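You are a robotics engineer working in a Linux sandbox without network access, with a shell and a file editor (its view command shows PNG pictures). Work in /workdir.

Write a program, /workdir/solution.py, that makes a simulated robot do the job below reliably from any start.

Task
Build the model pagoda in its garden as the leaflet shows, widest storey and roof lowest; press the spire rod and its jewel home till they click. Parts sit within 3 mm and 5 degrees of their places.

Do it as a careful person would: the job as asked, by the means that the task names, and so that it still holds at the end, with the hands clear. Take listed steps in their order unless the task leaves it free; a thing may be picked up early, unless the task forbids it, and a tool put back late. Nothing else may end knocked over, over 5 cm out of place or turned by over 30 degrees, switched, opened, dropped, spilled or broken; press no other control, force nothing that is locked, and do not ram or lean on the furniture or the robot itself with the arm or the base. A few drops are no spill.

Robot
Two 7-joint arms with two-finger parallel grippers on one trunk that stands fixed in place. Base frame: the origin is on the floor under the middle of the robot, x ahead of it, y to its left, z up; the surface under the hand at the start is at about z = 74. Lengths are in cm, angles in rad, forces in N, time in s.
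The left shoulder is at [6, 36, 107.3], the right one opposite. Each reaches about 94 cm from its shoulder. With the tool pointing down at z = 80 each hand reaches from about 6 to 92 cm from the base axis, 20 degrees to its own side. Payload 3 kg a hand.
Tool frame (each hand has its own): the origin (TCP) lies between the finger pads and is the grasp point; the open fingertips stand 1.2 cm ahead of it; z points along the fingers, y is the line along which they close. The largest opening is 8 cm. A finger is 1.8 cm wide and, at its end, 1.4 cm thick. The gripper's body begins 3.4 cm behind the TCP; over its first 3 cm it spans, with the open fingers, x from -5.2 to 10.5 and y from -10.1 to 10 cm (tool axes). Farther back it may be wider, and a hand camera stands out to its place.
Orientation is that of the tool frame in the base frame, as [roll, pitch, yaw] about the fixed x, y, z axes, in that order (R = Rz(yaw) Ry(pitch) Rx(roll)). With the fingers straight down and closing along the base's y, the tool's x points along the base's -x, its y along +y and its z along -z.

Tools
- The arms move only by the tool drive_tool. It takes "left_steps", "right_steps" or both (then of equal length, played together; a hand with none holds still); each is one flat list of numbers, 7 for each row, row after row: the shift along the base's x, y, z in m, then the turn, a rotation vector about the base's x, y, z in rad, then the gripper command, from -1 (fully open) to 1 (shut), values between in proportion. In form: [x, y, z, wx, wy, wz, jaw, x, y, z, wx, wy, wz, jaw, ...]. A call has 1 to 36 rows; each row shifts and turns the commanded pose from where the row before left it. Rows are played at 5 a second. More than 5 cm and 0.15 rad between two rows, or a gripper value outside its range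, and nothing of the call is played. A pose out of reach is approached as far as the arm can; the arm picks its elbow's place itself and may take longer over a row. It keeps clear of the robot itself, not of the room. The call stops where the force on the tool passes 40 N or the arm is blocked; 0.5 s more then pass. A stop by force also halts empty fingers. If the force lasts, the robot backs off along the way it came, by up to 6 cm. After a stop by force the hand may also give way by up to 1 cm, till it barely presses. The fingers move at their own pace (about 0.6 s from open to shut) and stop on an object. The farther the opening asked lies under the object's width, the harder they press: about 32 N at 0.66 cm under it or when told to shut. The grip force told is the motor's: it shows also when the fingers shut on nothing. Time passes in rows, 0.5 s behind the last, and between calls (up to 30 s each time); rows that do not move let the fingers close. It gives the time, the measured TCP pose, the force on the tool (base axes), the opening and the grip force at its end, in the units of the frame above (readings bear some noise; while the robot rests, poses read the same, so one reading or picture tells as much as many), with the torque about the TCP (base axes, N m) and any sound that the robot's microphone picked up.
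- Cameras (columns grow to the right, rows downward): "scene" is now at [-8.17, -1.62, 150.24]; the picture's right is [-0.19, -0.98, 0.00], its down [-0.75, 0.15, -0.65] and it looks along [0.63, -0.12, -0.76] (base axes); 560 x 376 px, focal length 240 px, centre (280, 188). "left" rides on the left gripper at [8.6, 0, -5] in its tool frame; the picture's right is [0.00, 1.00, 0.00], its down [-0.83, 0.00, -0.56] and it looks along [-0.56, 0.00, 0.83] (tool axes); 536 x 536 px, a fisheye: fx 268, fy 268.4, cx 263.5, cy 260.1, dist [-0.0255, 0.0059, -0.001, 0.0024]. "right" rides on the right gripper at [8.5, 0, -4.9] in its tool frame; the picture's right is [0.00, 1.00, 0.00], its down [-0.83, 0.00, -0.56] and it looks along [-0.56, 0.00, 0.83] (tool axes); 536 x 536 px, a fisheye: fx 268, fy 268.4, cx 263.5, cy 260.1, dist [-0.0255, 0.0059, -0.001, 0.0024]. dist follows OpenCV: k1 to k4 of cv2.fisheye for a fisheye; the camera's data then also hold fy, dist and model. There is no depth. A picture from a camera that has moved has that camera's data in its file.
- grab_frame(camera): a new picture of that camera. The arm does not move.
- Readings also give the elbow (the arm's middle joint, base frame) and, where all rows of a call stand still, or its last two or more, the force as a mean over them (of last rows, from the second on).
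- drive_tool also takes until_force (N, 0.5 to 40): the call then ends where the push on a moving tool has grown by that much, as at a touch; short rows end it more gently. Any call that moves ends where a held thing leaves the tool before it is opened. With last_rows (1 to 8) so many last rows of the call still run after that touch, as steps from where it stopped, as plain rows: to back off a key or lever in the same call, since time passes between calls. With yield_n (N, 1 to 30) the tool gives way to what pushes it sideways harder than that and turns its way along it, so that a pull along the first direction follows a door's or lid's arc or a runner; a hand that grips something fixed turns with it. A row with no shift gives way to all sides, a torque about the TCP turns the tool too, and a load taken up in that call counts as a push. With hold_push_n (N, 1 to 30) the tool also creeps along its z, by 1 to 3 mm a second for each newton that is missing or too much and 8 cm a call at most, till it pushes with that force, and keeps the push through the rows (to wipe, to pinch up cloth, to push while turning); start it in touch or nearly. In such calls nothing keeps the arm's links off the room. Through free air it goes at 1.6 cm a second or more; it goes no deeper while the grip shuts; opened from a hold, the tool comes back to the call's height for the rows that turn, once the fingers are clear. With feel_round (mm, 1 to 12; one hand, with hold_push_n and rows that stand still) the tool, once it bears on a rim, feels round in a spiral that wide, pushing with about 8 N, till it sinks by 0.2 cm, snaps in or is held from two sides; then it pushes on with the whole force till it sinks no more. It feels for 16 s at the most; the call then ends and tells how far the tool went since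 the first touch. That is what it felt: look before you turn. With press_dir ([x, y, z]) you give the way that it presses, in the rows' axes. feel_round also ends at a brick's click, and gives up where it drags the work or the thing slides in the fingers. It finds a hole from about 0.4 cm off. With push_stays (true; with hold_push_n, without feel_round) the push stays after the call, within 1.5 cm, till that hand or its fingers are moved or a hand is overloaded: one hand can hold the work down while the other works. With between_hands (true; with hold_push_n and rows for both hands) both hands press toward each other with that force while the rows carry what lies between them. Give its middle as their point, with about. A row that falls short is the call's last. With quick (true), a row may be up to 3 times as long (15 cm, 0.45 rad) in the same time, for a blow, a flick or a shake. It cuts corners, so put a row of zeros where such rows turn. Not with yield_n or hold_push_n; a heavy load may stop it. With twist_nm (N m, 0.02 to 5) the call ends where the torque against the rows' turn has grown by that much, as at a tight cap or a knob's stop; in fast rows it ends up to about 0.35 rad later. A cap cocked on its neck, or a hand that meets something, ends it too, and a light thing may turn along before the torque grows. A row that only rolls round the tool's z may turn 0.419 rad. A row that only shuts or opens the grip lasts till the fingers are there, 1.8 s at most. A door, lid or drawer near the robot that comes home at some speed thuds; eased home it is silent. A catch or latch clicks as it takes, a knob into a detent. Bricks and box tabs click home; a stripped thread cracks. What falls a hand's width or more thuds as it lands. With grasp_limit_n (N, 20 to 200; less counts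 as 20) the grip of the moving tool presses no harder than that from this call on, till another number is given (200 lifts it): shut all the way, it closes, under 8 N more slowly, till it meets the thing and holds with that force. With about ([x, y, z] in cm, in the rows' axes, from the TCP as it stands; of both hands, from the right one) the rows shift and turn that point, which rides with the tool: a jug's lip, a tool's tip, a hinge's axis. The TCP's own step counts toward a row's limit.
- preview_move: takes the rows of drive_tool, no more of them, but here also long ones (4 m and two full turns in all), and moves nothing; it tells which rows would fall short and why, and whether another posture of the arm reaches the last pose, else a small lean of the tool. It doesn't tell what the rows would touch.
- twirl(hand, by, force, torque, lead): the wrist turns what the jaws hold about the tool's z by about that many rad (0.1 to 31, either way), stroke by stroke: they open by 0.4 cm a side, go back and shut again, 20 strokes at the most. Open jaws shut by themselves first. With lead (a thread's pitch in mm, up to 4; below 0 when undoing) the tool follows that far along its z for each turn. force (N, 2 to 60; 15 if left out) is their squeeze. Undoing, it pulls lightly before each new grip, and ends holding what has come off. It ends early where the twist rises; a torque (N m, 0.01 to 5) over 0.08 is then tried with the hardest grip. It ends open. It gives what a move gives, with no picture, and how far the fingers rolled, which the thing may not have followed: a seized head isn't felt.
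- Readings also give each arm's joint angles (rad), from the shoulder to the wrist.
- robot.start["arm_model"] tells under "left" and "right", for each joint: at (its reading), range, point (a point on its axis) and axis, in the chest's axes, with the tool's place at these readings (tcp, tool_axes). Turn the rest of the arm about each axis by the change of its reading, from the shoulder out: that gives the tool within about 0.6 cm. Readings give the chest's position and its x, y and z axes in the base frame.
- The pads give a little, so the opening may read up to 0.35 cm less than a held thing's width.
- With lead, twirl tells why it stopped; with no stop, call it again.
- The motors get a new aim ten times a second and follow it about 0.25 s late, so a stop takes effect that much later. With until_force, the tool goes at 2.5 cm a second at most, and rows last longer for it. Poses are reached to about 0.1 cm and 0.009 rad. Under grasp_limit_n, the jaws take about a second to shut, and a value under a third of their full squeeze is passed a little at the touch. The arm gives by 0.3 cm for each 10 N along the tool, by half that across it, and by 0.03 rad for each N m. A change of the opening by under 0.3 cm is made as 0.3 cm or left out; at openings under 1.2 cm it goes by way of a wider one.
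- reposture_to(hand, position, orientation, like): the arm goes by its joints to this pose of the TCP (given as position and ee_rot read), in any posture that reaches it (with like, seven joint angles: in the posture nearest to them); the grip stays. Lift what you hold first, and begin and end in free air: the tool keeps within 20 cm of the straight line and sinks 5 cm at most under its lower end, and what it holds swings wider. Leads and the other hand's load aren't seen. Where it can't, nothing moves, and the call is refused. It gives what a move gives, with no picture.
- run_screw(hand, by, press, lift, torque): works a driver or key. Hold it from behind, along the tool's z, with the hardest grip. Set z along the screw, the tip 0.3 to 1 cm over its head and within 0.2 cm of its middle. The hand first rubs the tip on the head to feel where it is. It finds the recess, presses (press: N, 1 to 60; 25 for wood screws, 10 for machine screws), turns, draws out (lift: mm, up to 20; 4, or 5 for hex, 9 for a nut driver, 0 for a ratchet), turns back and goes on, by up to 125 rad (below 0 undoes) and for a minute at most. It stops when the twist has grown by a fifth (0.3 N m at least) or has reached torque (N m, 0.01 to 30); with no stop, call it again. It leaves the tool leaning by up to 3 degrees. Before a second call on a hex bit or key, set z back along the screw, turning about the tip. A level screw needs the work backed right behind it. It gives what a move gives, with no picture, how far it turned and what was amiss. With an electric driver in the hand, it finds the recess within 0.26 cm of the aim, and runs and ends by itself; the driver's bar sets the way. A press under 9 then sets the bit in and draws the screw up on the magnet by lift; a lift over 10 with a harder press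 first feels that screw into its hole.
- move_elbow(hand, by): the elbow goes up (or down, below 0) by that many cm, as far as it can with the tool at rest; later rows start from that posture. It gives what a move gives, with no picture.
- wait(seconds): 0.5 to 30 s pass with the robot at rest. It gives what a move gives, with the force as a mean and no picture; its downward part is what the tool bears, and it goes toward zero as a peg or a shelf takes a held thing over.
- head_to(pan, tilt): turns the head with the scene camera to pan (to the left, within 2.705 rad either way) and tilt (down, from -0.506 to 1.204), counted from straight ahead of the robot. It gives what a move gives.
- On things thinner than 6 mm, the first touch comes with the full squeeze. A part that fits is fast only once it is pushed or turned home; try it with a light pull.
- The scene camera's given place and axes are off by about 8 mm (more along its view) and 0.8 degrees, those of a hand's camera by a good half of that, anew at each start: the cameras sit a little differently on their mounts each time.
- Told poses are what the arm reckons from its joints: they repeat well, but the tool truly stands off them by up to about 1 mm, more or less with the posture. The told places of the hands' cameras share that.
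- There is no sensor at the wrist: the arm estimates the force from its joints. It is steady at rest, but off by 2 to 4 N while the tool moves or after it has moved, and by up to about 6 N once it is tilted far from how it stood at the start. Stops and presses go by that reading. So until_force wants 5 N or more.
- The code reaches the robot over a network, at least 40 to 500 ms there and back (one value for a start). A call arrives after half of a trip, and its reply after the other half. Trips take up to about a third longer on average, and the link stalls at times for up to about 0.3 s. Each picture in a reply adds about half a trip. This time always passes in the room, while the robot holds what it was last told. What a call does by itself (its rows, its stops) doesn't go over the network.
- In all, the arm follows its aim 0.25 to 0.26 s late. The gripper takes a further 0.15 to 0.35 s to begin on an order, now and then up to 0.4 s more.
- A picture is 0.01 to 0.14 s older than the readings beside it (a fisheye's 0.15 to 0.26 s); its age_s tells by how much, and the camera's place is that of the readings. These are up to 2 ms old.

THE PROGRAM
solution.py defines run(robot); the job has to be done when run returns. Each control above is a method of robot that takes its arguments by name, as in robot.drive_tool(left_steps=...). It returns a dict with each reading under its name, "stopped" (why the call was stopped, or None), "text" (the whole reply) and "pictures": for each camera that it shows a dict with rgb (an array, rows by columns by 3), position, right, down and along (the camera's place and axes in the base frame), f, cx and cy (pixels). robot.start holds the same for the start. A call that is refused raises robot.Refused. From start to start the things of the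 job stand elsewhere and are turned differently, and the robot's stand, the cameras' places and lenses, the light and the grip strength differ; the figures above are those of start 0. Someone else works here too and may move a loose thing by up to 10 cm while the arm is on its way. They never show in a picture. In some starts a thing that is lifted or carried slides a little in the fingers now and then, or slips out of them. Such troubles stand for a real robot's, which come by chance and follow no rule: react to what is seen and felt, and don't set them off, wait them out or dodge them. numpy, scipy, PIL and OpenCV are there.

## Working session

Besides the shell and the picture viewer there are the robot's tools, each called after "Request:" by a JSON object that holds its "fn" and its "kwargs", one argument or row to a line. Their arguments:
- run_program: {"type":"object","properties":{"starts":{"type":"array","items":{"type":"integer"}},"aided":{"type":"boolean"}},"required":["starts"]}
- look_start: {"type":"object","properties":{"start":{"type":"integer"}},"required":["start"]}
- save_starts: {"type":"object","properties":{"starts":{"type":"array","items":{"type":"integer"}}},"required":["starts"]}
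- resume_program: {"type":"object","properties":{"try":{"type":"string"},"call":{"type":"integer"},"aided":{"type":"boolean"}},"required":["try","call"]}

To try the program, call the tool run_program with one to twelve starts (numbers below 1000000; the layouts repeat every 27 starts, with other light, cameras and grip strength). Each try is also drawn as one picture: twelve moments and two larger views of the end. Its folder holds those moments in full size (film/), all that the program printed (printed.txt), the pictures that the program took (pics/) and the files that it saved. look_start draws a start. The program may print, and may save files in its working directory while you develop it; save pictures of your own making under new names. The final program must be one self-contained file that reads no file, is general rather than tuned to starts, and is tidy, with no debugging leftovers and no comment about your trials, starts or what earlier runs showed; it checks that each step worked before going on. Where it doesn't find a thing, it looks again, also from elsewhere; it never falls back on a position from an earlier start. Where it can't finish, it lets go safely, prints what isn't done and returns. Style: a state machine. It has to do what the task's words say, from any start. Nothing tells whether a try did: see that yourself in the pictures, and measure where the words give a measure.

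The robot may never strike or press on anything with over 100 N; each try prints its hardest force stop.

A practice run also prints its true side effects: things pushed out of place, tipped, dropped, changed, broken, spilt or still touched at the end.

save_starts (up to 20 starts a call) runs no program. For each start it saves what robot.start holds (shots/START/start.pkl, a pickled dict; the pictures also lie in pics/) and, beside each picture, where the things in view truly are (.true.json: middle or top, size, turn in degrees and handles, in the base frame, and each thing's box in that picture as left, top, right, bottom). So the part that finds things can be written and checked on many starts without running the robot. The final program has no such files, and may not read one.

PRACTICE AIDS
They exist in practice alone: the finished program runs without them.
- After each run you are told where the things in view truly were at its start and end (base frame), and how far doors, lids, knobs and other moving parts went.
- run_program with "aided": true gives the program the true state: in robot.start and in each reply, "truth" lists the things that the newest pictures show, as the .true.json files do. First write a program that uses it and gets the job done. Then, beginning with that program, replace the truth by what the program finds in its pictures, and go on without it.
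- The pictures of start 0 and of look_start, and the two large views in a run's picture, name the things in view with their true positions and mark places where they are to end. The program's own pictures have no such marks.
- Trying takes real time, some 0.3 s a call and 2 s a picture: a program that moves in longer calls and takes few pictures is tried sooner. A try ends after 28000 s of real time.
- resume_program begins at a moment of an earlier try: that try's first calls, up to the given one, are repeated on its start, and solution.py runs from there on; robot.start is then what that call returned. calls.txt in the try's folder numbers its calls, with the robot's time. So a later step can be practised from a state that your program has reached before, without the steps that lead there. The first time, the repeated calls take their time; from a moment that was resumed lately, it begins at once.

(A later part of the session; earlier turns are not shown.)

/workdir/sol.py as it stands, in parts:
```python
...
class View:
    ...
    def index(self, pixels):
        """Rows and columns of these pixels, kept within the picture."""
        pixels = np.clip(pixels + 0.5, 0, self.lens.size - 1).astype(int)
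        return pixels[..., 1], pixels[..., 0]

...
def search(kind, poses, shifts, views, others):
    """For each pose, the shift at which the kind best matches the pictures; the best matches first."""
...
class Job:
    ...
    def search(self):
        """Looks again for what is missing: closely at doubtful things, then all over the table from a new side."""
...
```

Request:
{"fn": "run_program", "kwargs": {
  "starts": [1,2,4,7]
}}

```text
start 1: the program ran to its end; ended at 1212 s after 692 calls; force stops 0; side effects: none; picture: runs/021_start1/film.png
truly, at the start (base frame, cm): widest pagoda storey middle [82.5, -1.6, 75.1], turned 122.0 degrees; widest pagoda roof middle [49.1, -61.0, 75.4], turned 95.0 degrees; wide pagoda storey middle [42.8, 2.3, 75.1], turned 86.0 degrees; wide pagoda roof middle [80.2, -40.6, 75.4], turned -78.0 degrees; middling pagoda storey middle [83.9, 26.4, 75.1], turned -153.0 degrees; middling pagoda roof middle [57.3, -40.1, 75.4], turned 130.0 degrees; narrow pagoda storey middle [43.2, 22.4, 75.1], turned -151.0 degrees; narrow pagoda roof middle [76.1, -60.7, 75.4], turned -113.0 degrees; narrowest pagoda storey middle [55.7, 12.3, 75.1], turned 3.0 degrees; narrowest pagoda roof middle [80.6, -17.5, 76.0], turned 55.0 degrees; model lantern middle [58.5, 25.7, 76.3], turned 95.0 degrees; model lantern middle [80.8, 13.6, 76.3], turned -179.0 degrees; model tree middle [66.7, 3.2, 78.1], turned -35.0 degrees; model stair middle [49.8, 29.0, 75.0], turned -38.0 degrees; spire dome middle [55.8, 2.4, 74.6], turned 68.0 degrees; ring stack middle [63.2, 18.8, 75.7], turned -100.0 degrees
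truly, at the end (base frame, cm): widest pagoda roof middle [62.5, -15.0, 79.5], turned 180.0 degrees; wide pagoda roof middle [62.5, -15.0, 82.8], turned 0.0 degrees; middling pagoda roof middle [62.6, -15.0, 86.1], turned 180.0 degrees; narrow pagoda storey middle [62.5, -15.0, 87.6], turned -90.0 degrees; narrow pagoda roof middle [62.5, -15.1, 89.4], turned -90.0 degrees; narrowest pagoda storey middle [62.6, -15.1, 90.9], turned 90.0 degrees; narrowest pagoda roof middle [62.6, -15.1, 93.3], turned 90.0 degrees; model lantern middle [54.6, -10.5, 77.1], turned 1.0 degrees; model lantern middle [54.6, -19.5, 77.1], turned 180.0 degrees; model tree middle [64.3, -6.6, 78.8], turned -88.0 degrees; model stair middle [57.0, -15.0, 75.6], turned -90.0 degrees; spire dome middle [62.5, -15.1, 95.9], turned 166.0 degrees; ring stack middle [62.6, -15.1, 98.2], turned -8.0 degrees; model garden middle [59.8, -15.0, 75.8], turned -90.0 degrees
built 18 tries 000100000000000101 cpu 176 real 1903

start 2: the program ran to its end; ended at 1409 s after 732 calls; force stops 0; side effects: none; picture: runs/021_start2/film.png
truly, at the start (base frame, cm): widest pagoda storey middle [45.7, 14.1, 75.1], turned -38.0 degrees; widest pagoda roof middle [47.8, -62.0, 75.4], turned 176.0 degrees; wide pagoda storey middle [39.2, -12.8, 75.1], turned -119.0 degrees; wide pagoda roof middle [56.7, -45.2, 75.4], turned -159.0 degrees; middling pagoda storey middle [70.7, 24.5, 75.1], turned -84.0 degrees; middling pagoda roof middle [41.3, -27.6, 75.4], turned 15.0 degrees; narrow pagoda storey middle [49.1, -1.2, 75.1], turned -94.0 degrees; narrow pagoda roof middle [66.3, -61.0, 75.4], turned 168.0 degrees; narrowest pagoda storey middle [57.2, 1.2, 75.1], turned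 -61.0 degrees; narrowest pagoda roof middle [79.7, -32.7, 76.0], turned 66.0 degrees; model lantern middle [80.2, 4.4, 76.3], turned -45.0 degrees; model lantern middle [85.0, 12.9, 76.3], turned 29.0 degrees; model tree middle [58.6, 9.4, 78.1], turned 29.0 degrees; model stair middle [65.1, -4.6, 75.0], turned -84.0 degrees; spire dome middle [59.3, -4.8, 74.6], turned -124.0 degrees; ring stack middle [60.8, 21.8, 75.7], turned 142.0 degrees
truly, at the end (base frame, cm): widest pagoda roof middle [62.4, -19.9, 79.5], turned 180.0 degrees; wide pagoda roof middle [62.4, -19.8, 82.8], turned 180.0 degrees; middling pagoda roof middle [62.4, -19.8, 86.1], turned 0.0 degrees; narrow pagoda storey middle [62.4, -19.8, 87.6], turned -90.0 degrees; narrow pagoda roof middle [62.4, -19.8, 89.4], turned 90.0 degrees; narrowest pagoda storey middle [62.4, -19.8, 90.9], turned -90.0 degrees; narrowest pagoda roof middle [62.4, -19.7, 93.3], turned 90.0 degrees; model lantern middle [54.6, -15.5, 77.1], turned 90.0 degrees; model lantern middle [54.5, -24.5, 77.1], turned 0.0 degrees; model tree middle [64.2, -11.6, 78.8], turned -1.0 degrees; model stair middle [56.9, -19.9, 75.6], turned -90.0 degrees; spire dome middle [62.4, -19.7, 95.9], turned -28.0 degrees; ring stack middle [62.4, -19.7, 98.2], turned -136.0 degrees; spire jewel middle [62.4, -19.7, 101.3], turned -47.0 degrees; model garden middle [59.7, -20.0, 75.8], turned -90.0 degrees
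built 18 tries 000000002400000000 cpu 209 real 2351

start 4: the program ran to its end; ended at 1907 s after 1178 calls; force stops 0; side effects: none; picture: runs/021_start4/film.png
truly, at the start (base frame, cm): widest pagoda storey middle [39.0, -14.4, 75.1], turned -138.0 degrees; widest pagoda roof middle [51.6, -50.8, 75.4], turned -148.0 degrees; wide pagoda storey middle [66.4, 25.3, 75.1], turned 156.0 degrees; wide pagoda roof middle [80.7, -36.7, 75.4], turned 12.0 degrees; middling pagoda storey middle [82.7, 6.0, 75.1], turned -129.0 degrees; middling pagoda roof middle [60.3, -33.5, 75.4], turned -170.0 degrees; narrow pagoda storey middle [48.2, -8.9, 75.1], turned -175.0 degrees; narrow pagoda roof middle [75.9, -59.6, 75.4], turned 43.0 degrees; narrowest pagoda storey middle [65.3, 1.4, 75.1], turned 122.0 degrees; narrowest pagoda roof middle [74.9, -14.4, 76.0], turned -97.0 degrees; model lantern middle [54.6, 6.6, 76.3], turned 38.0 degrees; model lantern middle [66.8, 18.0, 76.3], turned -175.0 degrees; model tree middle [39.8, 27.0, 78.1], turned 126.0 degrees; model stair middle [57.7, 15.0, 75.0], turned -25.0 degrees; spire dome middle [84.0, -0.5, 74.6], turned 58.0 degrees; ring stack middle [83.0, -22.0, 75.7], turned -88.0 degrees
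truly, at the end (base frame, cm): widest pagoda storey middle [62.3, -14.9, 77.7], turned -90.0 degrees; widest pagoda roof middle [62.4, -14.9, 79.5], turned -90.0 degrees; wide pagoda storey middle [62.4, -14.9, 81.0], turned 180.0 degrees; wide pagoda roof middle [62.4, -14.8, 82.8], turned 90.0 degrees; middling pagoda storey middle [62.4, -14.8, 84.3], turned 180.0 degrees; middling pagoda roof middle [62.5, -14.8, 86.1], turned 180.0 degrees; narrow pagoda storey middle [62.5, -14.7, 87.6], turned 0.0 degrees; narrow pagoda roof middle [62.5, -14.7, 89.4], turned 180.0 degrees; narrowest pagoda storey middle [62.5, -14.7, 90.9], turned 180.0 degrees; narrowest pagoda roof middle [62.5, -14.7, 93.3], turned -90.0 degrees; model lantern middle [54.5, -19.4, 77.1], turned 0.0 degrees; model lantern middle [54.5, -10.4, 77.1], turned 180.0 degrees; model tree middle [64.2, -6.5, 78.8], turned 92.0 degrees; model stair middle [56.9, -14.9, 75.6], turned -90.0 degrees; spire dome middle [62.6, -14.7, 95.9], turned 95.0 degrees; ring stack middle [62.5, -14.7, 98.2], turned -75.0 degrees
Not done: jewel
built 17 tries 700000000000000009 cpu 256 real 4075

start 7: the program ran to its end; ended at 1224 s after 721 calls; force stops 0; side effects: none; picture: runs/021_start7/film.png
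truly, at the start (base frame, cm): widest pagoda storey middle [55.7, 3.8, 75.1], turned -162.0 degrees; widest pagoda roof middle [53.9, -60.3, 75.4], turned 113.0 degrees; wide pagoda storey middle [80.2, -12.2, 75.1], turned -78.0 degrees; wide pagoda roof middle [77.0, -38.3, 75.4], turned 91.0 degrees; middling pagoda storey middle [72.1, 23.5, 75.1], turned 175.0 degrees; middling pagoda roof middle [60.0, -37.7, 75.4], turned 75.0 degrees; narrow pagoda storey middle [45.5, 11.4, 75.1], turned 138.0 degrees; narrow pagoda roof middle [76.0, -56.5, 75.4], turned -22.0 degrees; narrowest pagoda storey middle [65.8, 4.1, 75.1], turned -10.0 degrees; narrowest pagoda roof middle [80.3, -23.7, 76.0], turned -43.0 degrees; model lantern middle [34.3, 10.3, 76.3], turned -112.0 degrees; model lantern middle [61.5, 22.9, 76.3], turned 25.0 degrees; model tree middle [60.2, 13.2, 78.1], turned 125.0 degrees; model stair middle [71.4, 10.3, 75.0], turned -73.0 degrees; spire dome middle [49.0, 1.5, 74.6], turned 125.0 degrees; ring stack middle [80.6, 25.2, 75.7], turned -50.0 degrees
truly, at the end (base frame, cm): widest pagoda roof middle [62.5, -15.0, 79.5], turned 180.0 degrees; wide pagoda roof middle [62.5, -15.0, 82.8], turned 90.0 degrees; middling pagoda roof middle [62.6, -15.1, 86.1], turned 90.0 degrees; narrow pagoda storey middle [62.6, -15.1, 87.6], turned 180.0 degrees; narrow pagoda roof middle [62.6, -15.1, 89.4], turned 0.0 degrees; narrowest pagoda storey middle [62.7, -15.1, 90.9], turned 0.0 degrees; narrowest pagoda roof middle [62.7, -15.2, 93.3], turned 0.0 degrees; model lantern middle [54.6, -19.5, 77.1], turned 180.0 degrees; model lantern middle [54.6, -10.5, 77.1], turned 0.0 degrees; model tree middle [64.3, -6.6, 78.8], turned 92.0 degrees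; model stair middle [57.0, -15.0, 75.6], turned -90.0 degrees; spire dome middle [62.7, -15.2, 95.9], turned 17.0 degrees; ring stack middle [62.7, -15.2, 98.2], turned -127.0 degrees; spire jewel middle [62.7, -15.2, 101.3], turned 122.0 degrees; model garden middle [59.8, -15.0, 75.8], turned -90.0 degrees
built 18 tries 000000001031010001 cpu 161 real 1831
```

```bash
cd /workdir; cat > brief.py <<'EOF'
"""one line a part"""
import sys,re,glob
def brief(path):
    out=[]; cur=''
    for l in open(path):
        l=l.rstrip()
        m=re.match(r'\[(\d+)\] t(\d+) cpu(\d+) (\w+) ?(.*)',l)
        if m:
            n,t,c,st,rest=m.groups()
            if st=='approach': out.append(cur); cur=f'{n} t{t} '+re.sub(r' y\S+| w\S+','',rest[4:])
            elif st=='choose' and rest: cur+=' | '+rest
            elif st=='align' and rest: cur+=' '+rest.replace('observer ','').replace('rise','r')
            elif st in('search','recover','take_back','back_off','finish','press'): cur+=f' {st.upper()}@{n} {rest}'
        elif 'STOP' in l: cur+=' S'+re.search(r'STOP (?:miss )?\S+ \S+ (\S+)',l).group(1)+(' !'+l[l.index('stopped'):][:90] if 'stopped' in l else '')
        elif 'travel failed' in l: cur+=' TF'+(' !'+l[l.index('stopped'):][:80] if 'stopped' in l else '')
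        elif 'joint' not in l and 'creep' not in l: cur+=' '+l.strip()[-150:]
        if 'snap' in l or 'click' in l: cur+=' SNAP'
    return '\n'.join(out+[cur])
if __name__=='__main__':
  for r in sys.argv[1:]:
    for d in sorted(glob.glob(f'/workdir/runs/{r}*')): print('#####',d[14:],brief(d+'/trace.txt'))
EOF
python3 brief.py 021
```

```text
##### 021_start1 
65 t91 tree r c0.0 t0/0 at 66.8 3.2 78.2 az60 r22 d29 t34 S0.78 S0.77 | miss -0.03 -0.01 -0.02 / -0.1 0.7 -0.0 q0.62
99 t175 stair r c1.4 t8/8 at 49.8 29.0 75.0 az75 r12 d26 t44 | miss -0.04 0.06 0.09 / 0.6 1.4 -0.2 q0.64
134 t239 lantern l c0.0 t0/0 at 58.6 25.7 76.4 az-105 r22 d29 t34 | miss 0.02 0.00 -0.00 / 0.1 -0.2 0.9 q0.64
167 t294 lantern l c0.0 t0/0 at 80.9 13.7 76.4 SEARCH@170 missing ['lantern']
182 t318 lantern l c0.0 t0/0 at 80.9 13.7 76.4 az-60 r22 d29 t34 | miss -0.00 -0.04 0.01 / -0.5 0.4 -0.1 q0.64
213 t369 widest storey l c3.1 t15/15 at 82.6 -1.7 75.0 az-46 r22 d24 t34 | miss 0.00 0.02 0.05 / 0.0 0.1 0.3 q0.66
244 t422 widest roof r c0.0 t0/0 at 49.1 -60.9 75.4 az120 r12 d24 t28 | miss -0.02 0.00 0.08 / -0.2 -0.0 -0.1 q0.67
277 t472 wide storey r c0.7 t1/0 at 42.8 2.3 75.0 az90 r22 d26 t34 S0.08 | miss 0.00 -0.00 0.07 / 0.5 -0.6 0.1 q0.77
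308 t522 wide roof r c0.0 t0/0 at 80.3 -40.6 75.4 az75 r12 d22 t44 | miss 0.04 -0.03 0.13 / 0.1 0.1 0.1 q0.72
339 t571 middling storey l c0.5 t0/0 at 83.9 26.6 75.1 az-90 r12 d26 t44 | miss -0.07 -0.08 0.12 / -0.0 0.6 0.2 q0.81
372 t626 middling roof r c0.0 t0/0 at 57.3 -40.0 75.4 az75 r12 d22 t44 | miss 0.02 -0.10 0.17 / -0.1 -0.1 0.4 q0.71
405 t679 narrow storey r c0.6 t0/0 at 43.2 22.3 75.0 az90 r22 d26 t34 | miss 0.02 -0.03 0.02 / -0.1 0.1 0.0 q0.75
436 t729 narrow roof r c0.0 t0/0 at 76.1 -60.7 75.4 az75 r12 d22 t44 | miss 0.04 0.02 0.13 / 0.2 -0.1 -0.4 q0.75
467 t780 narrowest storey r c0.6 t0/0 at 56.0 12.4 75.0 az90 r22 d26 t34 | miss 0.05 -0.04 0.04 / -0.4 -0.7 -0.1 q0.75
498 t831 narrowest roof r c0.0 t0/0 at 80.6 -17.5 76.0 az75 r12 d22 t44 | miss 0.00 -0.05 0.09 / 0.2 0.1 0.1 q0.76
529 t880 rod l c0.0 t0/0 at 73.6 4.3 77.8 az-120 r22 d29 t34 PRESS@556  S0.09 SNAP | miss -0.06 -0.08 0.23 / 0.0 -0.3 0.0 q0.73
564 t944 dome r c2.2 t0/0 at 56.0 2.5 74.6 TF !stopped in row 4 (right hand): the held thing left the tool; the commanded pose  RECOVER@576 
579 t979 dome r c2.2 t0/0 at 57.0 1.1 74.6 az60 r22 d26 t34 | miss -0.10 0.08 0.17 / -0.1 -0.4 -0.0 q0.65
610 t1042 ring stack l c0.5 t0/0 at 63.3 18.8 75.7 az-120 r22 d26 t34 | miss -0.13 -0.03 -0.11 / -0.4 0.8 0.0 q0.65
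640 t1103 jewel r c2.9 t0/89 at 76.0 -30.7 74.8
645 t1114 VIA jewel r c2.9 t15/15 at 72.0 -23.5 74.8
658 t1144 jewel r c3.1 t0/89 at 50.4 -35.0 74.7 az60 r34 d29 t22 SNAP PRESS@683  | miss 0.03 -0.05 0.07 / -0.3 0.1 0.0 q0.64 FINISH@690 
##### 021_start2  TF
62 t96 VIA stair r c0.0 t0/0 at 65.2 -4.6 75.0
77 t154 VIA jewel r c2.6 t0/0 at 72.2 -20.0 74.8 S0.11
90 t211 tree r c0.0 t0/0 at 58.7 9.4 78.1 az60 r22 d29 t34 | miss 0.01 0.01 -0.00 / -0.1 0.1 0.1 q0.69
121 t289 stair r c1.0 t0/0 at 38.0 2.5 75.0 az75 r12 d26 t44 | miss -0.11 -0.01 0.00 / -0.4 -0.1 -0.3 q0.78
155 t348 lantern l c0.8 t7/7 at 80.2 4.4 76.4 az-45 r22 d29 t34 S0.77 S0.72 | miss -0.06 0.04 -0.02 / 0.3 -0.0 -0.2 q0.68
190 t416 lantern l c0.8 t15/15 at 85.1 12.9 76.4 az-90 r22 d29 t34 | miss -0.06 -0.02 0.03 / -0.2 1.1 0.3 q0.67
218 t470 widest storey r c0.4 t0/0 at 45.8 14.2 75.0 az120 r22 d26 t34 | miss -0.01 0.03 0.01 / 0.5 0.2 0.2 q0.70
251 t531 widest roof r c0.0 t0/0 at 47.8 -62.1 75.4 az105 r12 d22 t44 | miss 0.00 -0.05 0.06 / -0.2 0.1 -0.1 q0.74
282 t584 wide storey l c0.7 t0/0 at 39.2 -12.9 75.0 az-90 r22 d29 t34 | miss 0.05 0.03 0.07 / -0.3 -0.2 -0.2 q0.82
315 t642 wide roof r c0.0 t0/0 at 56.6 -45.2 75.4 az75 r12 d26 t44 S0.13 | miss -0.02 -0.04 0.12 / 0.0 0.2 -0.0 q0.70
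348 t700 middling storey l c0.5 t0/0 at 70.8 24.4 75.1 TF !stopped in row 8 (left hand): the held thing left the tool; the commanded pose i TAKE_BACK@359  RECOVER@361 
364 t731 middling storey l c0.6 t0/0 at 73.0 23.0 75.0 az-45 r22 d29 t34 | miss 0.03 -0.03 0.11 / 0.1 0.5 -0.3 q0.74
396 t794 middling roof l c0.1 t0/0 at 41.3 -27.4 75.4 TF
397 t794 middling roof l c0.1 t0/0 at 41.3 -27.4 75.4 TF
397 t794 middling roof l c0.3 t7/8 at 41.3 -27.4 75.4 TF
397 t794 middling roof l c0.3 t7/8 at 41.3 -27.4 75.4 TF
397 t794 middling roof r c0.6 t0/0 at 41.3 -27.4 75.4 az75 r12 d22 t44 | miss 0.03 0.13 0.15 / 0.0 -0.1 0.5 q0.72
430 t856 narrow storey r c0.5 t0/0 at 49.1 -1.2 75.0 az90 r22 d26 t34 | miss 0.05 0.10 0.14 / -0.3 -0.0 -0.2 q0.79
456 t904 narrow roof r c0.0 t0/0 at 66.3 -61.0 75.4 az75 r12 d26 t44 | miss 0.07 0.00 0.17 / -0.3 0.1 -0.0 q0.72
487 t958 narrowest storey r c0.6 t0/0 at 57.2 1.3 75.0 az90 r22 d26 t34 | miss 0.02 0.04 0.01 / -0.0 -0.1 -0.0 q0.77
518 t1014 narrowest roof r c0.0 t0/0 at 79.6 -32.7 76.0 az75 r12 d26 t44 S0.22 | miss 0.07 -0.07 0.18 / -0.1 0.2 0.0 q0.70
549 t1070 rod r c0.0 t0/0 at 72.9 -2.2 77.8 az75 r22 d24 t34 S1.18 S1.17 S1.18 BACK_OFF@572  S1.18 S1.17 S1.16 BACK_OFF@582  S1.20 S1.18 S1.17 BACK_OFF@592  S1.24 S1.23 S1.23 BACK_OFF@602  S0.35 SNAP PRESS@614  | miss 0.22 -0.06 0.20 / -0.7 0.4 0.0 q0.66
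621 t1185 dome r c2.2 t0/0 at 59.2 -4.7 74.6 az60 r22 d26 t34 | miss -0.00 -0.00 0.15 / -0.2 0.0 -0.0 q0.68
653 t1256 ring stack r c0.7 t7/7 at 60.8 21.8 75.6 az120 r22 d24 t34 | miss 0.21 -0.00 0.01 / 0.2 -0.9 -0.0 q0.75
684 t1320 jewel r c3.6 t7/96 at 40.5 -44.4 74.7 az90 r22 d20 t34 S0.98 PRESS@722  S-0.49 SNAP | miss -0.13 -0.13 0.18 / -0.3 -0.2 -0.0 q0.55 FINISH@730 
##### 021_start4  SEARCH@65 missing ['ring stack']
73 t127 tree r c0.0 t0/0 at 39.7 27.1 78.2 TF
73 t127 tree r c0.0 t0/0 at 39.7 27.1 78.2 TF
73 t127 tree r c0.0 t0/0 at 39.7 27.1 78.2 TF
73 t127 tree r c0.0 t0/0 at 39.7 27.1 78.2 TF
73 t127 tree r c0.1 t0/0 at 39.7 27.1 78.2 TF
73 t127 tree r c0.1 t0/0 at 39.7 27.1 78.2 TF
73 t127 tree r c0.6 t0/0 at 39.7 27.1 78.2 TF
73 t127 tree l c0.8 t0/0 at 39.7 27.1 78.2 az-60 r22 d24 t34 S0.77 | miss 0.00 0.00 0.01 / -0.1 0.1 -0.2 q0.66
113 t212 stair r c1.0 t0/0 at 57.6 15.0 75.0 az75 r12 d26 t44 | miss -0.14 0.04 0.10 / 0.4 -1.1 0.7 q0.74
149 t274 lantern l c0.0 t0/0 at 66.6 18.0 76.4 az-60 r22 d29 t34 | miss 0.01 -0.02 0.01 / -0.1 0.2 -0.1 q0.67
182 t326 lantern r c0.0 t0/0 at 54.6 6.7 76.4 az60 r22 d29 t34 S0.03 | miss 0.02 -0.03 0.02 / -0.3 0.3 -0.0 q0.69
215 t378 widest storey r c0.5 t0/0 at 39.0 -14.3 75.1 az120 r22 d26 t34 | miss 0.03 -0.03 0.05 / -0.1 -0.2 -0.0 q0.73
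245 t421 widest roof r c0.0 t0/0 at 51.7 -50.7 75.4 az120 r12 d24 t28 S0.09 | miss -0.03 -0.03 0.09 / -0.1 -0.2 -0.1 q0.69
276 t467 wide storey l c0.5 t0/0 at 66.3 25.4 75.1 az-105 r22 d26 t34 S0.05 | miss -0.10 0.06 0.07 / 0.4 0.1 0.1 q0.63
309 t520 wide roof r c0.0 t0/0 at 80.8 -36.6 75.4 az75 r12 d22 t44 S0.11 | miss 0.03 -0.05 0.15 / 0.0 0.3 -0.1 q0.67
339 t570 middling storey l c2.5 t15/15 at 82.6 6.0 75.1 az-90 r22 d22 t34 | miss 0.02 -0.04 0.04 / 0.3 -0.3 0.0 q0.79
366 t617 middling roof r c0.0 t0/0 at 60.3 -33.4 75.4 az75 r12 d26 t44 S0.15 | miss -0.04 -0.04 0.13 / -0.3 0.1 0.4 q0.68
399 t668 narrow storey r c0.8 t8/7 at 48.3 -8.7 75.1 az150 r22 d24 t34 | miss -0.04 -0.07 0.07 / -0.4 -0.1 0.3 q0.73
431 t718 narrow roof r c0.0 t0/0 at 75.9 -59.5 75.4 az90 r12 d26 t44 S0.31 | miss -0.12 -0.13 0.17 / 0.5 -0.2 0.5 q0.70
463 t773 narrowest storey r c1.1 t8/7 at 65.4 1.5 75.0 az90 r22 d26 t34 | miss 0.02 0.01 -0.01 / 0.5 0.1 0.4 q0.70
494 t826 narrowest roof r c0.3 t8/7 at 74.9 -14.4 76.0 az90 r12 d26 t44 S0.21 | miss -0.04 -0.02 0.09 / 0.1 -0.1 0.1 q0.73
523 t873 rod l c0.0 t0/0 at 73.9 4.4 77.8 az-135 r22 d29 t34 PRESS@550  S0.16 SNAP | miss -0.05 -0.11 0.15 / 0.9 -0.1 -0.0 q0.79
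558 t938 dome l c3.5 t30/30 at 83.8 -0.5 74.6 az-60 r12 d26 t44 S5.71 | miss 0.05 0.03 0.19 / 0.0 0.0 -0.0 q0.68
590 t1000 ring stack r c0.5 t0/1 at 83.1 -21.9 75.6 az60 r22 d26 t34 S4.62 S4.48 | miss 0.03 0.01 0.09 / -0.6 0.4 -0.0 q0.72
626 t1071 jewel r c3.0 t0/89 at 71.0 -28.1 74.8 az115 r6 d68 t0 S1.05 S0.51 PRESS@651  S0.29 S0.29 S0.29 S0.28 BACK_OFF@655  PRESS@681  BACK_OFF@685  PRESS@696  BACK_OFF@700  S1.40 S1.39 S1.39 BACK_OFF@715  S1.46 S1.46 S1.46 BACK_OFF@729  S1.18 S1.18 S1.17 BACK_OFF@739  S0.70 PRESS@754  BACK_OFF@758  PRESS@778  S-0.32 S-0.43 BACK_OFF@782  TAKE_BACK@803  S-23.40
810 t1319 jewel r c3.3 t7/82 at 71.3 -27.4 74.8 az116 r6 d68 t0 PRESS@833  BACK_OFF@837  PRESS@851  BACK_OFF@855  PRESS@869  BACK_OFF@873  PRESS@893  BACK_OFF@897  TAKE_BACK@935  SEARCH@942 missing ['jewel']
945 t1504 jewel r c3.3 t0/89 at 71.7 -27.1 74.8 az60 r12 d29 t44 S0.42 SNAP PRESS@970  | miss -0.06 0.28 0.33 / 0.0 0.0 -0.0 q0.77
977 t1559 jewel r c1.1 t1/1 at 62.6 -14.6 101.2 az60 r12 d26 t44 S1.15 S1.14 S1.14 BACK_OFF@1003  S1.18 S1.17 S1.17 BACK_OFF@1013  S1.22 S1.23 S1.22 BACK_OFF@1023  S1.20 S1.21 S1.20 BACK_OFF@1033  S1.18 S1.19 S1.18 BACK_OFF@1043  S1.16 S1.16 S1.16 BACK_OFF@1053  S1.17 S1.17 S1.17 BACK_OFF@1062  S1.18 S1.20 S1.20 BACK_OFF@1072  S1.16 S1.18 S1.18 BACK_OFF@1082  S1.20 S1.20 S1.20 BACK_OFF@1092  TAKE_BACK@1093  S1.22
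1101 t1741 jewel r c0.8 t1/2 at 62.1 -15.3 102.0 SEARCH@1104 missing ['jewel'] TF TF TF TF TF TF TF TF TF TF TF TF TF TF TF TF TF TF TF TF TF FINISH@1176 
##### 021_start7 
65 t90 tree r c0.0 t0/0 at 60.1 13.1 78.2 az60 r22 d29 t34 S0.78 | miss -0.01 0.01 -0.02 / 0.0 0.3 0.0 q0.69
110 t183 stair l c1.2 t8/8 at 71.5 10.4 75.0 az-75 r12 d26 t44 | miss 0.05 -0.02 0.04 / 0.2 -0.9 -0.2 q0.63
146 t247 lantern l c0.0 t0/0 at 61.4 22.8 76.4 az-60 r22 d29 t34 | miss -0.04 -0.00 0.01 / -0.2 0.8 0.2 q0.71
178 t301 lantern r c0.0 t0/0 at 34.2 10.3 76.4 az60 r22 d29 t34 | miss 0.02 -0.02 -0.01 / -0.5 -0.1 -0.6 q0.65
211 t355 widest storey r c0.4 t0/0 at 55.8 3.9 75.0 az120 r22 d26 t34 | miss 0.01 -0.02 0.02 / -0.3 -0.1 -0.3 q0.64
242 t400 widest roof r c0.0 t0/0 at 54.1 -60.3 75.4 az60 r12 d24 t44 | miss -0.02 -0.05 0.06 / -0.2 -0.0 -0.2 q0.66
271 t449 wide storey r c0.5 t0/0 at 80.3 -12.2 75.1 az150 r22 d26 t34 S0.94 | miss 0.06 -0.04 0.06 / 0.2 -0.6 0.2 q0.74
302 t495 wide roof r c0.0 t0/0 at 77.1 -38.3 75.4 az75 r11 d22 t44 | miss 0.02 -0.01 0.12 / -0.2 0.1 0.2 q0.72
333 t544 middling storey l c0.6 t0/0 at 72.1 23.4 75.0 TF !stopped in row 5 (left hand): the held thing left the tool; the commanded pose i RECOVER@344 
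347 t567 middling storey l c0.5 t0/0 at 72.1 23.6 75.1 az-90 r22 d26 t34 | miss -0.02 0.00 0.05 / 0.0 -0.4 0.6 q0.77
376 t613 middling roof r c0.0 t0/0 at 59.9 -37.6 75.4 az75 r12 d22 t44 | miss 0.01 -0.00 0.13 / -0.1 0.2 -0.2 q0.72
406 t662 narrow storey r c0.6 t0/0 at 45.6 11.5 75.0 TF !stopped in row 6 (right hand): the held thing left the tool; the commanded pose  RECOVER@415 
418 t681 narrow storey r c0.5 t0/0 at 45.8 11.4 75.1
421 t685 narrow storey r c0.5 t0/0 at 40.1 17.1 75.1
424 t689 narrow storey r c0.5 t0/0 at 39.5 17.7 75.1 az150 r22 d26 t34 | miss -0.00 0.00 0.16 / -0.7 -0.0 -0.5 q0.74
455 t736 narrow roof r c0.0 t0/0 at 76.2 -56.5 75.4 TF !stopped in row 7 (right hand): the held thing left the tool; the commanded pose  RECOVER@464 
467 t756 narrow roof r c0.0 t0/0 at 76.3 -56.6 75.4 az75 r12 d22 t44 | miss 0.04 -0.08 0.13 / -0.0 0.1 0.3 q0.67
492 t800 narrowest storey l c0.7 t0/0 at 66.1 4.2 75.0 az-90 r22 d26 t34 | miss -0.03 0.03 0.03 / 0.4 -0.0 0.4 q0.78
525 t855 narrowest roof r c0.0 t0/0 at 80.4 -23.7 76.0 TF !stopped in row 6 (right hand): the held thing left the tool; the commanded pose  RECOVER@536 
539 t878 narrowest roof r c0.0 t0/0 at 80.4 -23.3 76.0 az75 r12 d22 t44 | miss 0.02 -0.02 0.05 / -0.2 0.0 0.1 q0.74
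570 t927 rod l c0.3 t8/7 at 78.1 0.9 77.8 az-90 r22 d24 t34 S0.21 PRESS@596  S0.07 SNAP | miss 0.03 0.04 0.06 / 0.0 -0.6 0.0 q0.75
604 t988 dome l c2.2 t0/0 at 48.9 1.5 74.6 az-150 r22 d26 t34 | miss 0.13 -0.15 -0.07 / 0.1 0.4 0.0 q0.36
635 t1047 ring stack l c0.5 t0/1 at 80.5 25.1 75.7 TF az-75 r22 d29 t34 | miss 0.18 0.17 0.17 / 0.8 -0.1 -0.0 q0.76
667 t1114 jewel l c6.7 t38/53 at 84.6 7.0 74.8
671 t1124 VIA jewel l c3.0 t22/22 at 84.7 7.0 74.8
684 t1150 jewel r c3.0 t0/90 at 50.8 7.5 74.8 az60 r12 d29 t44 S0.40 SNAP PRESS@712  | miss -0.02 -0.06 0.12 / -0.1 0.4 -0.0 q0.77 FINISH@719 
```

View /workdir/runs/021_start7/film.png

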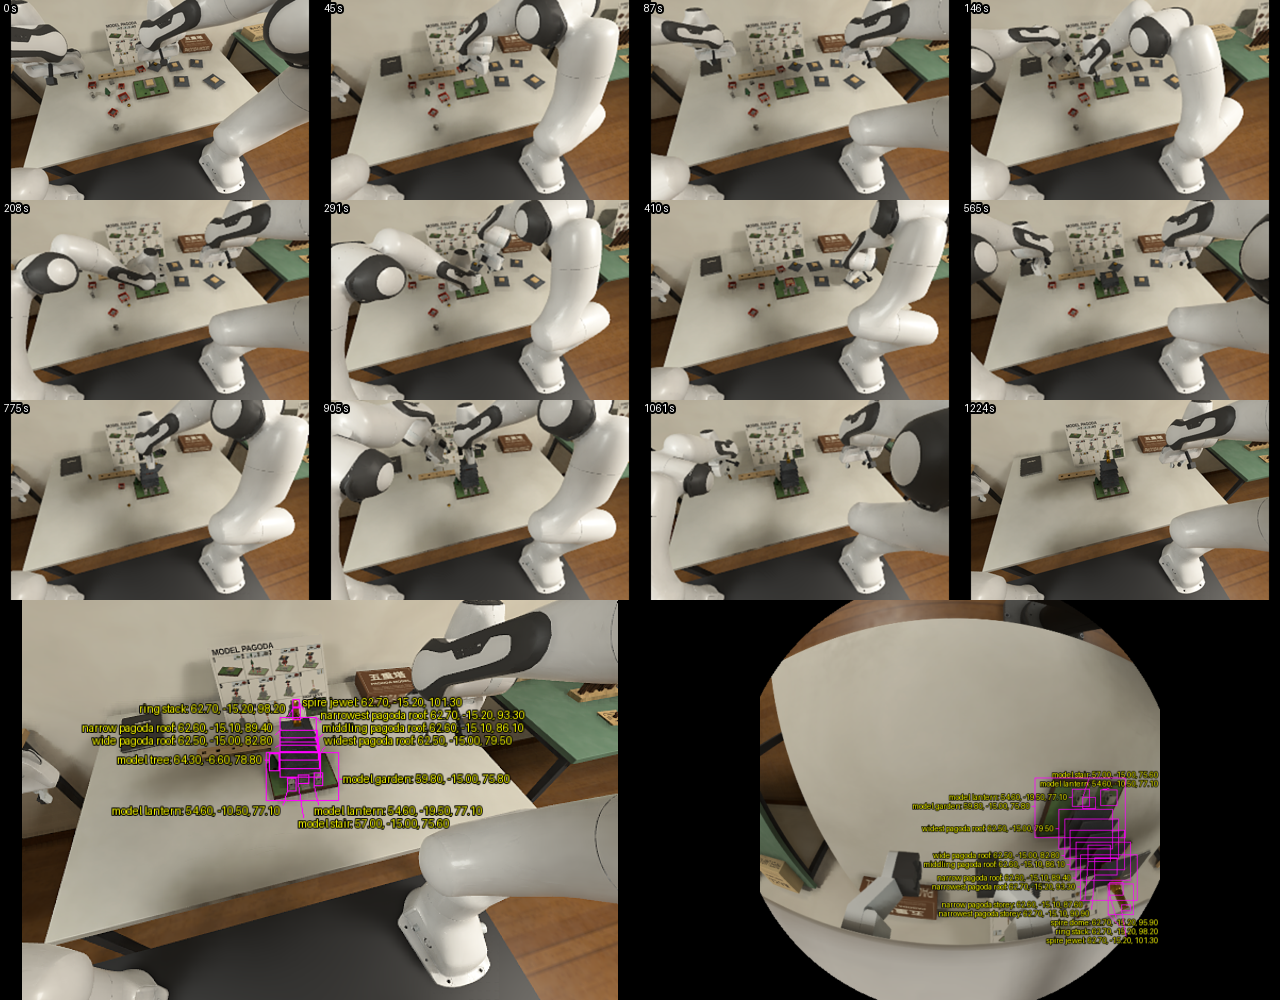

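```bash
cd /workdir; sed -n '/^\[549\]/,/^\[730\]/p' runs/021_start2/trace.txt | grep -E "joint|creep|===" | cut -c1-150 | sed 's/ drift.*//; s/ T .* SNAP/ SNAP/'; ls runs/021_start2 | grep '^j_' | sed 's/j_//;s/.png//' | sort -n | tail -14 | tr '\n' ' '
```

```text
[549] t1070 cpu175 approach === rod r c0.0 w0.6 t0/0 y2/90 at 72.9 -2.2 77.8
   [562] joint -0.35 0.14 2.22 / 0.3 2.1 0.0 grip -0.21 0.14 0.06 / 0.2 2.0 -0.0 q0.74 base q0.65
   [568] joint -0.06 0.03 1.52 / -0.1 -0.2 0.0 grip -0.23 0.16 0.07 / -0.1 1.9 -0.0 q0.75 base q0.69
   [570] creep STOP 0.07 -0.06 1.18 / -0.1 -0.2 0.0 F 1.8 1.5 2.2 T -0.03 0.40 0.05  
   [571] creep STOP 0.08 -0.14 1.17 / -0.5 -0.4 -0.0 F 0.6 1.3 5.1 T -0.11 0.24 -0.10  
   [572] creep STOP -0.00 -0.17 1.18 / -0.9 -0.3 0.0 F 0.5 1.3 4.0 T -0.01 0.30 -0.13  
   [575] joint 0.08 -0.06 1.36 / 0.1 0.4 0.0 grip -0.19 0.14 0.05 / 0.1 2.1 -0.0 q0.73 base q0.71
   [580] creep STOP 0.02 -0.10 1.18 / -0.2 -0.1 0.0 F 1.1 2.8 2.2 T -0.33 0.24 -0.06  
   [581] creep STOP 0.07 -0.11 1.17 / -0.2 -0.1 0.0 F 0.5 2.2 3.9 T -0.14 0.21 -0.12  
   [582] creep STOP 0.04 -0.14 1.16 / -0.6 -0.5 -0.0 F 0.1 2.9 5.5 T -0.28 0.17 -0.04  
   [585] joint -0.08 0.02 1.34 / 0.0 0.0 0.0 grip -0.31 0.15 0.09 / -0.0 2.3 -0.0 q0.73 base q0.70
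   [590] creep STOP -0.01 -0.19 1.20 / -0.3 -0.1 0.0 F -0.4 2.7 2.9 T -0.19 0.03 -0.06  
   [591] creep STOP -0.03 -0.24 1.18 / -0.3 -0.2 0.0 F 2.0 3.0 4.8 T -0.28 0.34 -0.23  
   [592] creep STOP -0.05 -0.19 1.17 / -0.5 -0.4 0.0 F 2.1 3.0 5.6 T -0.26 0.22 0.00  
   [595] joint 0.03 -0.15 1.41 / -0.2 0.2 0.0 grip -0.24 0.16 0.11 / -0.1 2.3 -0.0 q0.69 base q0.71
   [600] creep STOP 0.03 0.04 1.24 / 0.1 0.2 0.0 F 1.9 2.5 2.2 T -0.11 0.28 -0.12  
   [601] creep STOP 0.04 0.03 1.23 / -0.3 -0.1 -0.0 F 1.3 3.4 3.6 T -0.28 0.21 -0.08  
   [602] creep STOP 0.04 -0.01 1.23 / -0.2 0.0 0.0 F 1.5 1.5 3.8 T -0.08 0.22 -0.09  
   [605] joint 0.48 0.17 1.46 / 0.2 -7.1 -0.0 grip 0.21 0.14 0.14 / -0.1 -5.3 -0.0 q0.77 base q0.77
   [611] joint -0.04 0.02 1.53 / -0.3 1.4 0.0 grip 0.19 0.12 0.14 / -0.3 -4.2 -0.0 q0.69 base q0.74
   [613] creep STOP 0.12 -0.09 0.35 / 0.1 0.1 -0.0 F 1.7 4.3 2.0 T -0.45 0.32 -0.03  
   [614] creep ok 0.29 -0.18 0.21 / 0.0 -0.3 -0.0 F 1.3 4.7 8.7 T -0.20 0.28 -0.08 snap 
[621] t1185 cpu190 approach === dome r c2.2 w2.1 t0/0 y-60/29 at 59.2 -4.7 74.6
   [635] joint -0.11 0.08 6.90 / -1.4 -1.1 0.0 grip -0.00 0.11 0.09 / -1.3 -0.7 0.0 q0.54 base q0.82
   [641] joint 0.05 -0.04 5.95 / -0.6 -0.2 -0.0 grip 0.00 0.12 0.08 / -1.8 -0.9 -0.0 q0.55 base q0.81
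   [646] creep ok 0.06 -0.05 1.04 / 0.0 0.1 0.0 F 1.3 1.6 0.3 T -0.19 0.34 -0.10  
[653] t1256 cpu196 approach === ring stack r c0.7 w1.7 t7/7 y7/89 at 60.8 21.8 75.6
   [666] joint -0.15 0.19 5.64 / 0.4 -0.7 -0.0 grip -0.06 0.14 0.01 / 0.1 -0.1 -0.0 q0.65 base q0.68
   [672] joint 0.06 -0.04 4.75 / 0.2 -0.2 0.0 grip -0.03 0.12 0.01 / 0.1 0.2 -0.0 q0.69 base q0.75
   [677] creep ok 0.09 -0.01 0.03 / -0.3 -0.1 -0.0 F 1.5 1.8 3.5 T -0.17 0.29 0.07  
[684] t1320 cpu202 approach === jewel r c3.6 w1.6 t7/96 y-6/-91 at 40.5 -44.4 74.7
   [698] joint -0.17 -0.05 2.14 / -0.1 2.0 0.0 grip 0.00 0.08 0.00 / 0.1 1.4 0.1 q0.76 base q0.55
   [704] joint 0.30 -0.11 1.43 / 1.0 -15.0 -0.0 grip 0.44 0.06 0.02 / 0.2 -13.8 0.1 q0.78 base q0.33
   [710] joint -0.46 -0.08 1.30 / 0.4 8.2 0.0 grip -0.02 0.08 -0.09 / 0.4 -5.5 0.1 q0.71 base q0.50
   [716] joint 0.00 -0.04 1.32 / 0.6 -0.0 -0.0 grip -0.04 0.07 -0.08 / 0.4 -5.4 0.1 q0.75 base q0.50
   [721] creep STOP 0.04 -0.06 0.98 / -0.2 -0.2 -0.0 F -1.0 -1.6 3.2 T -0.09 0.08 -0.08  
   [722] creep ok 0.04 0.04 0.18 / -0.3 -0.1 -0.0 F -0.8 -1.7 11.0 T -0.04 0.02 0.01  
   [723] creep STOP 0.10 -0.03 -0.49 / -0.3 -0.3 0.0 F -1.1 -1.5 6.1 T -0.08 0.26 0.04 snap 
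568 575 585 595 605 611 635 641 666 672 698 704 710 716 
```

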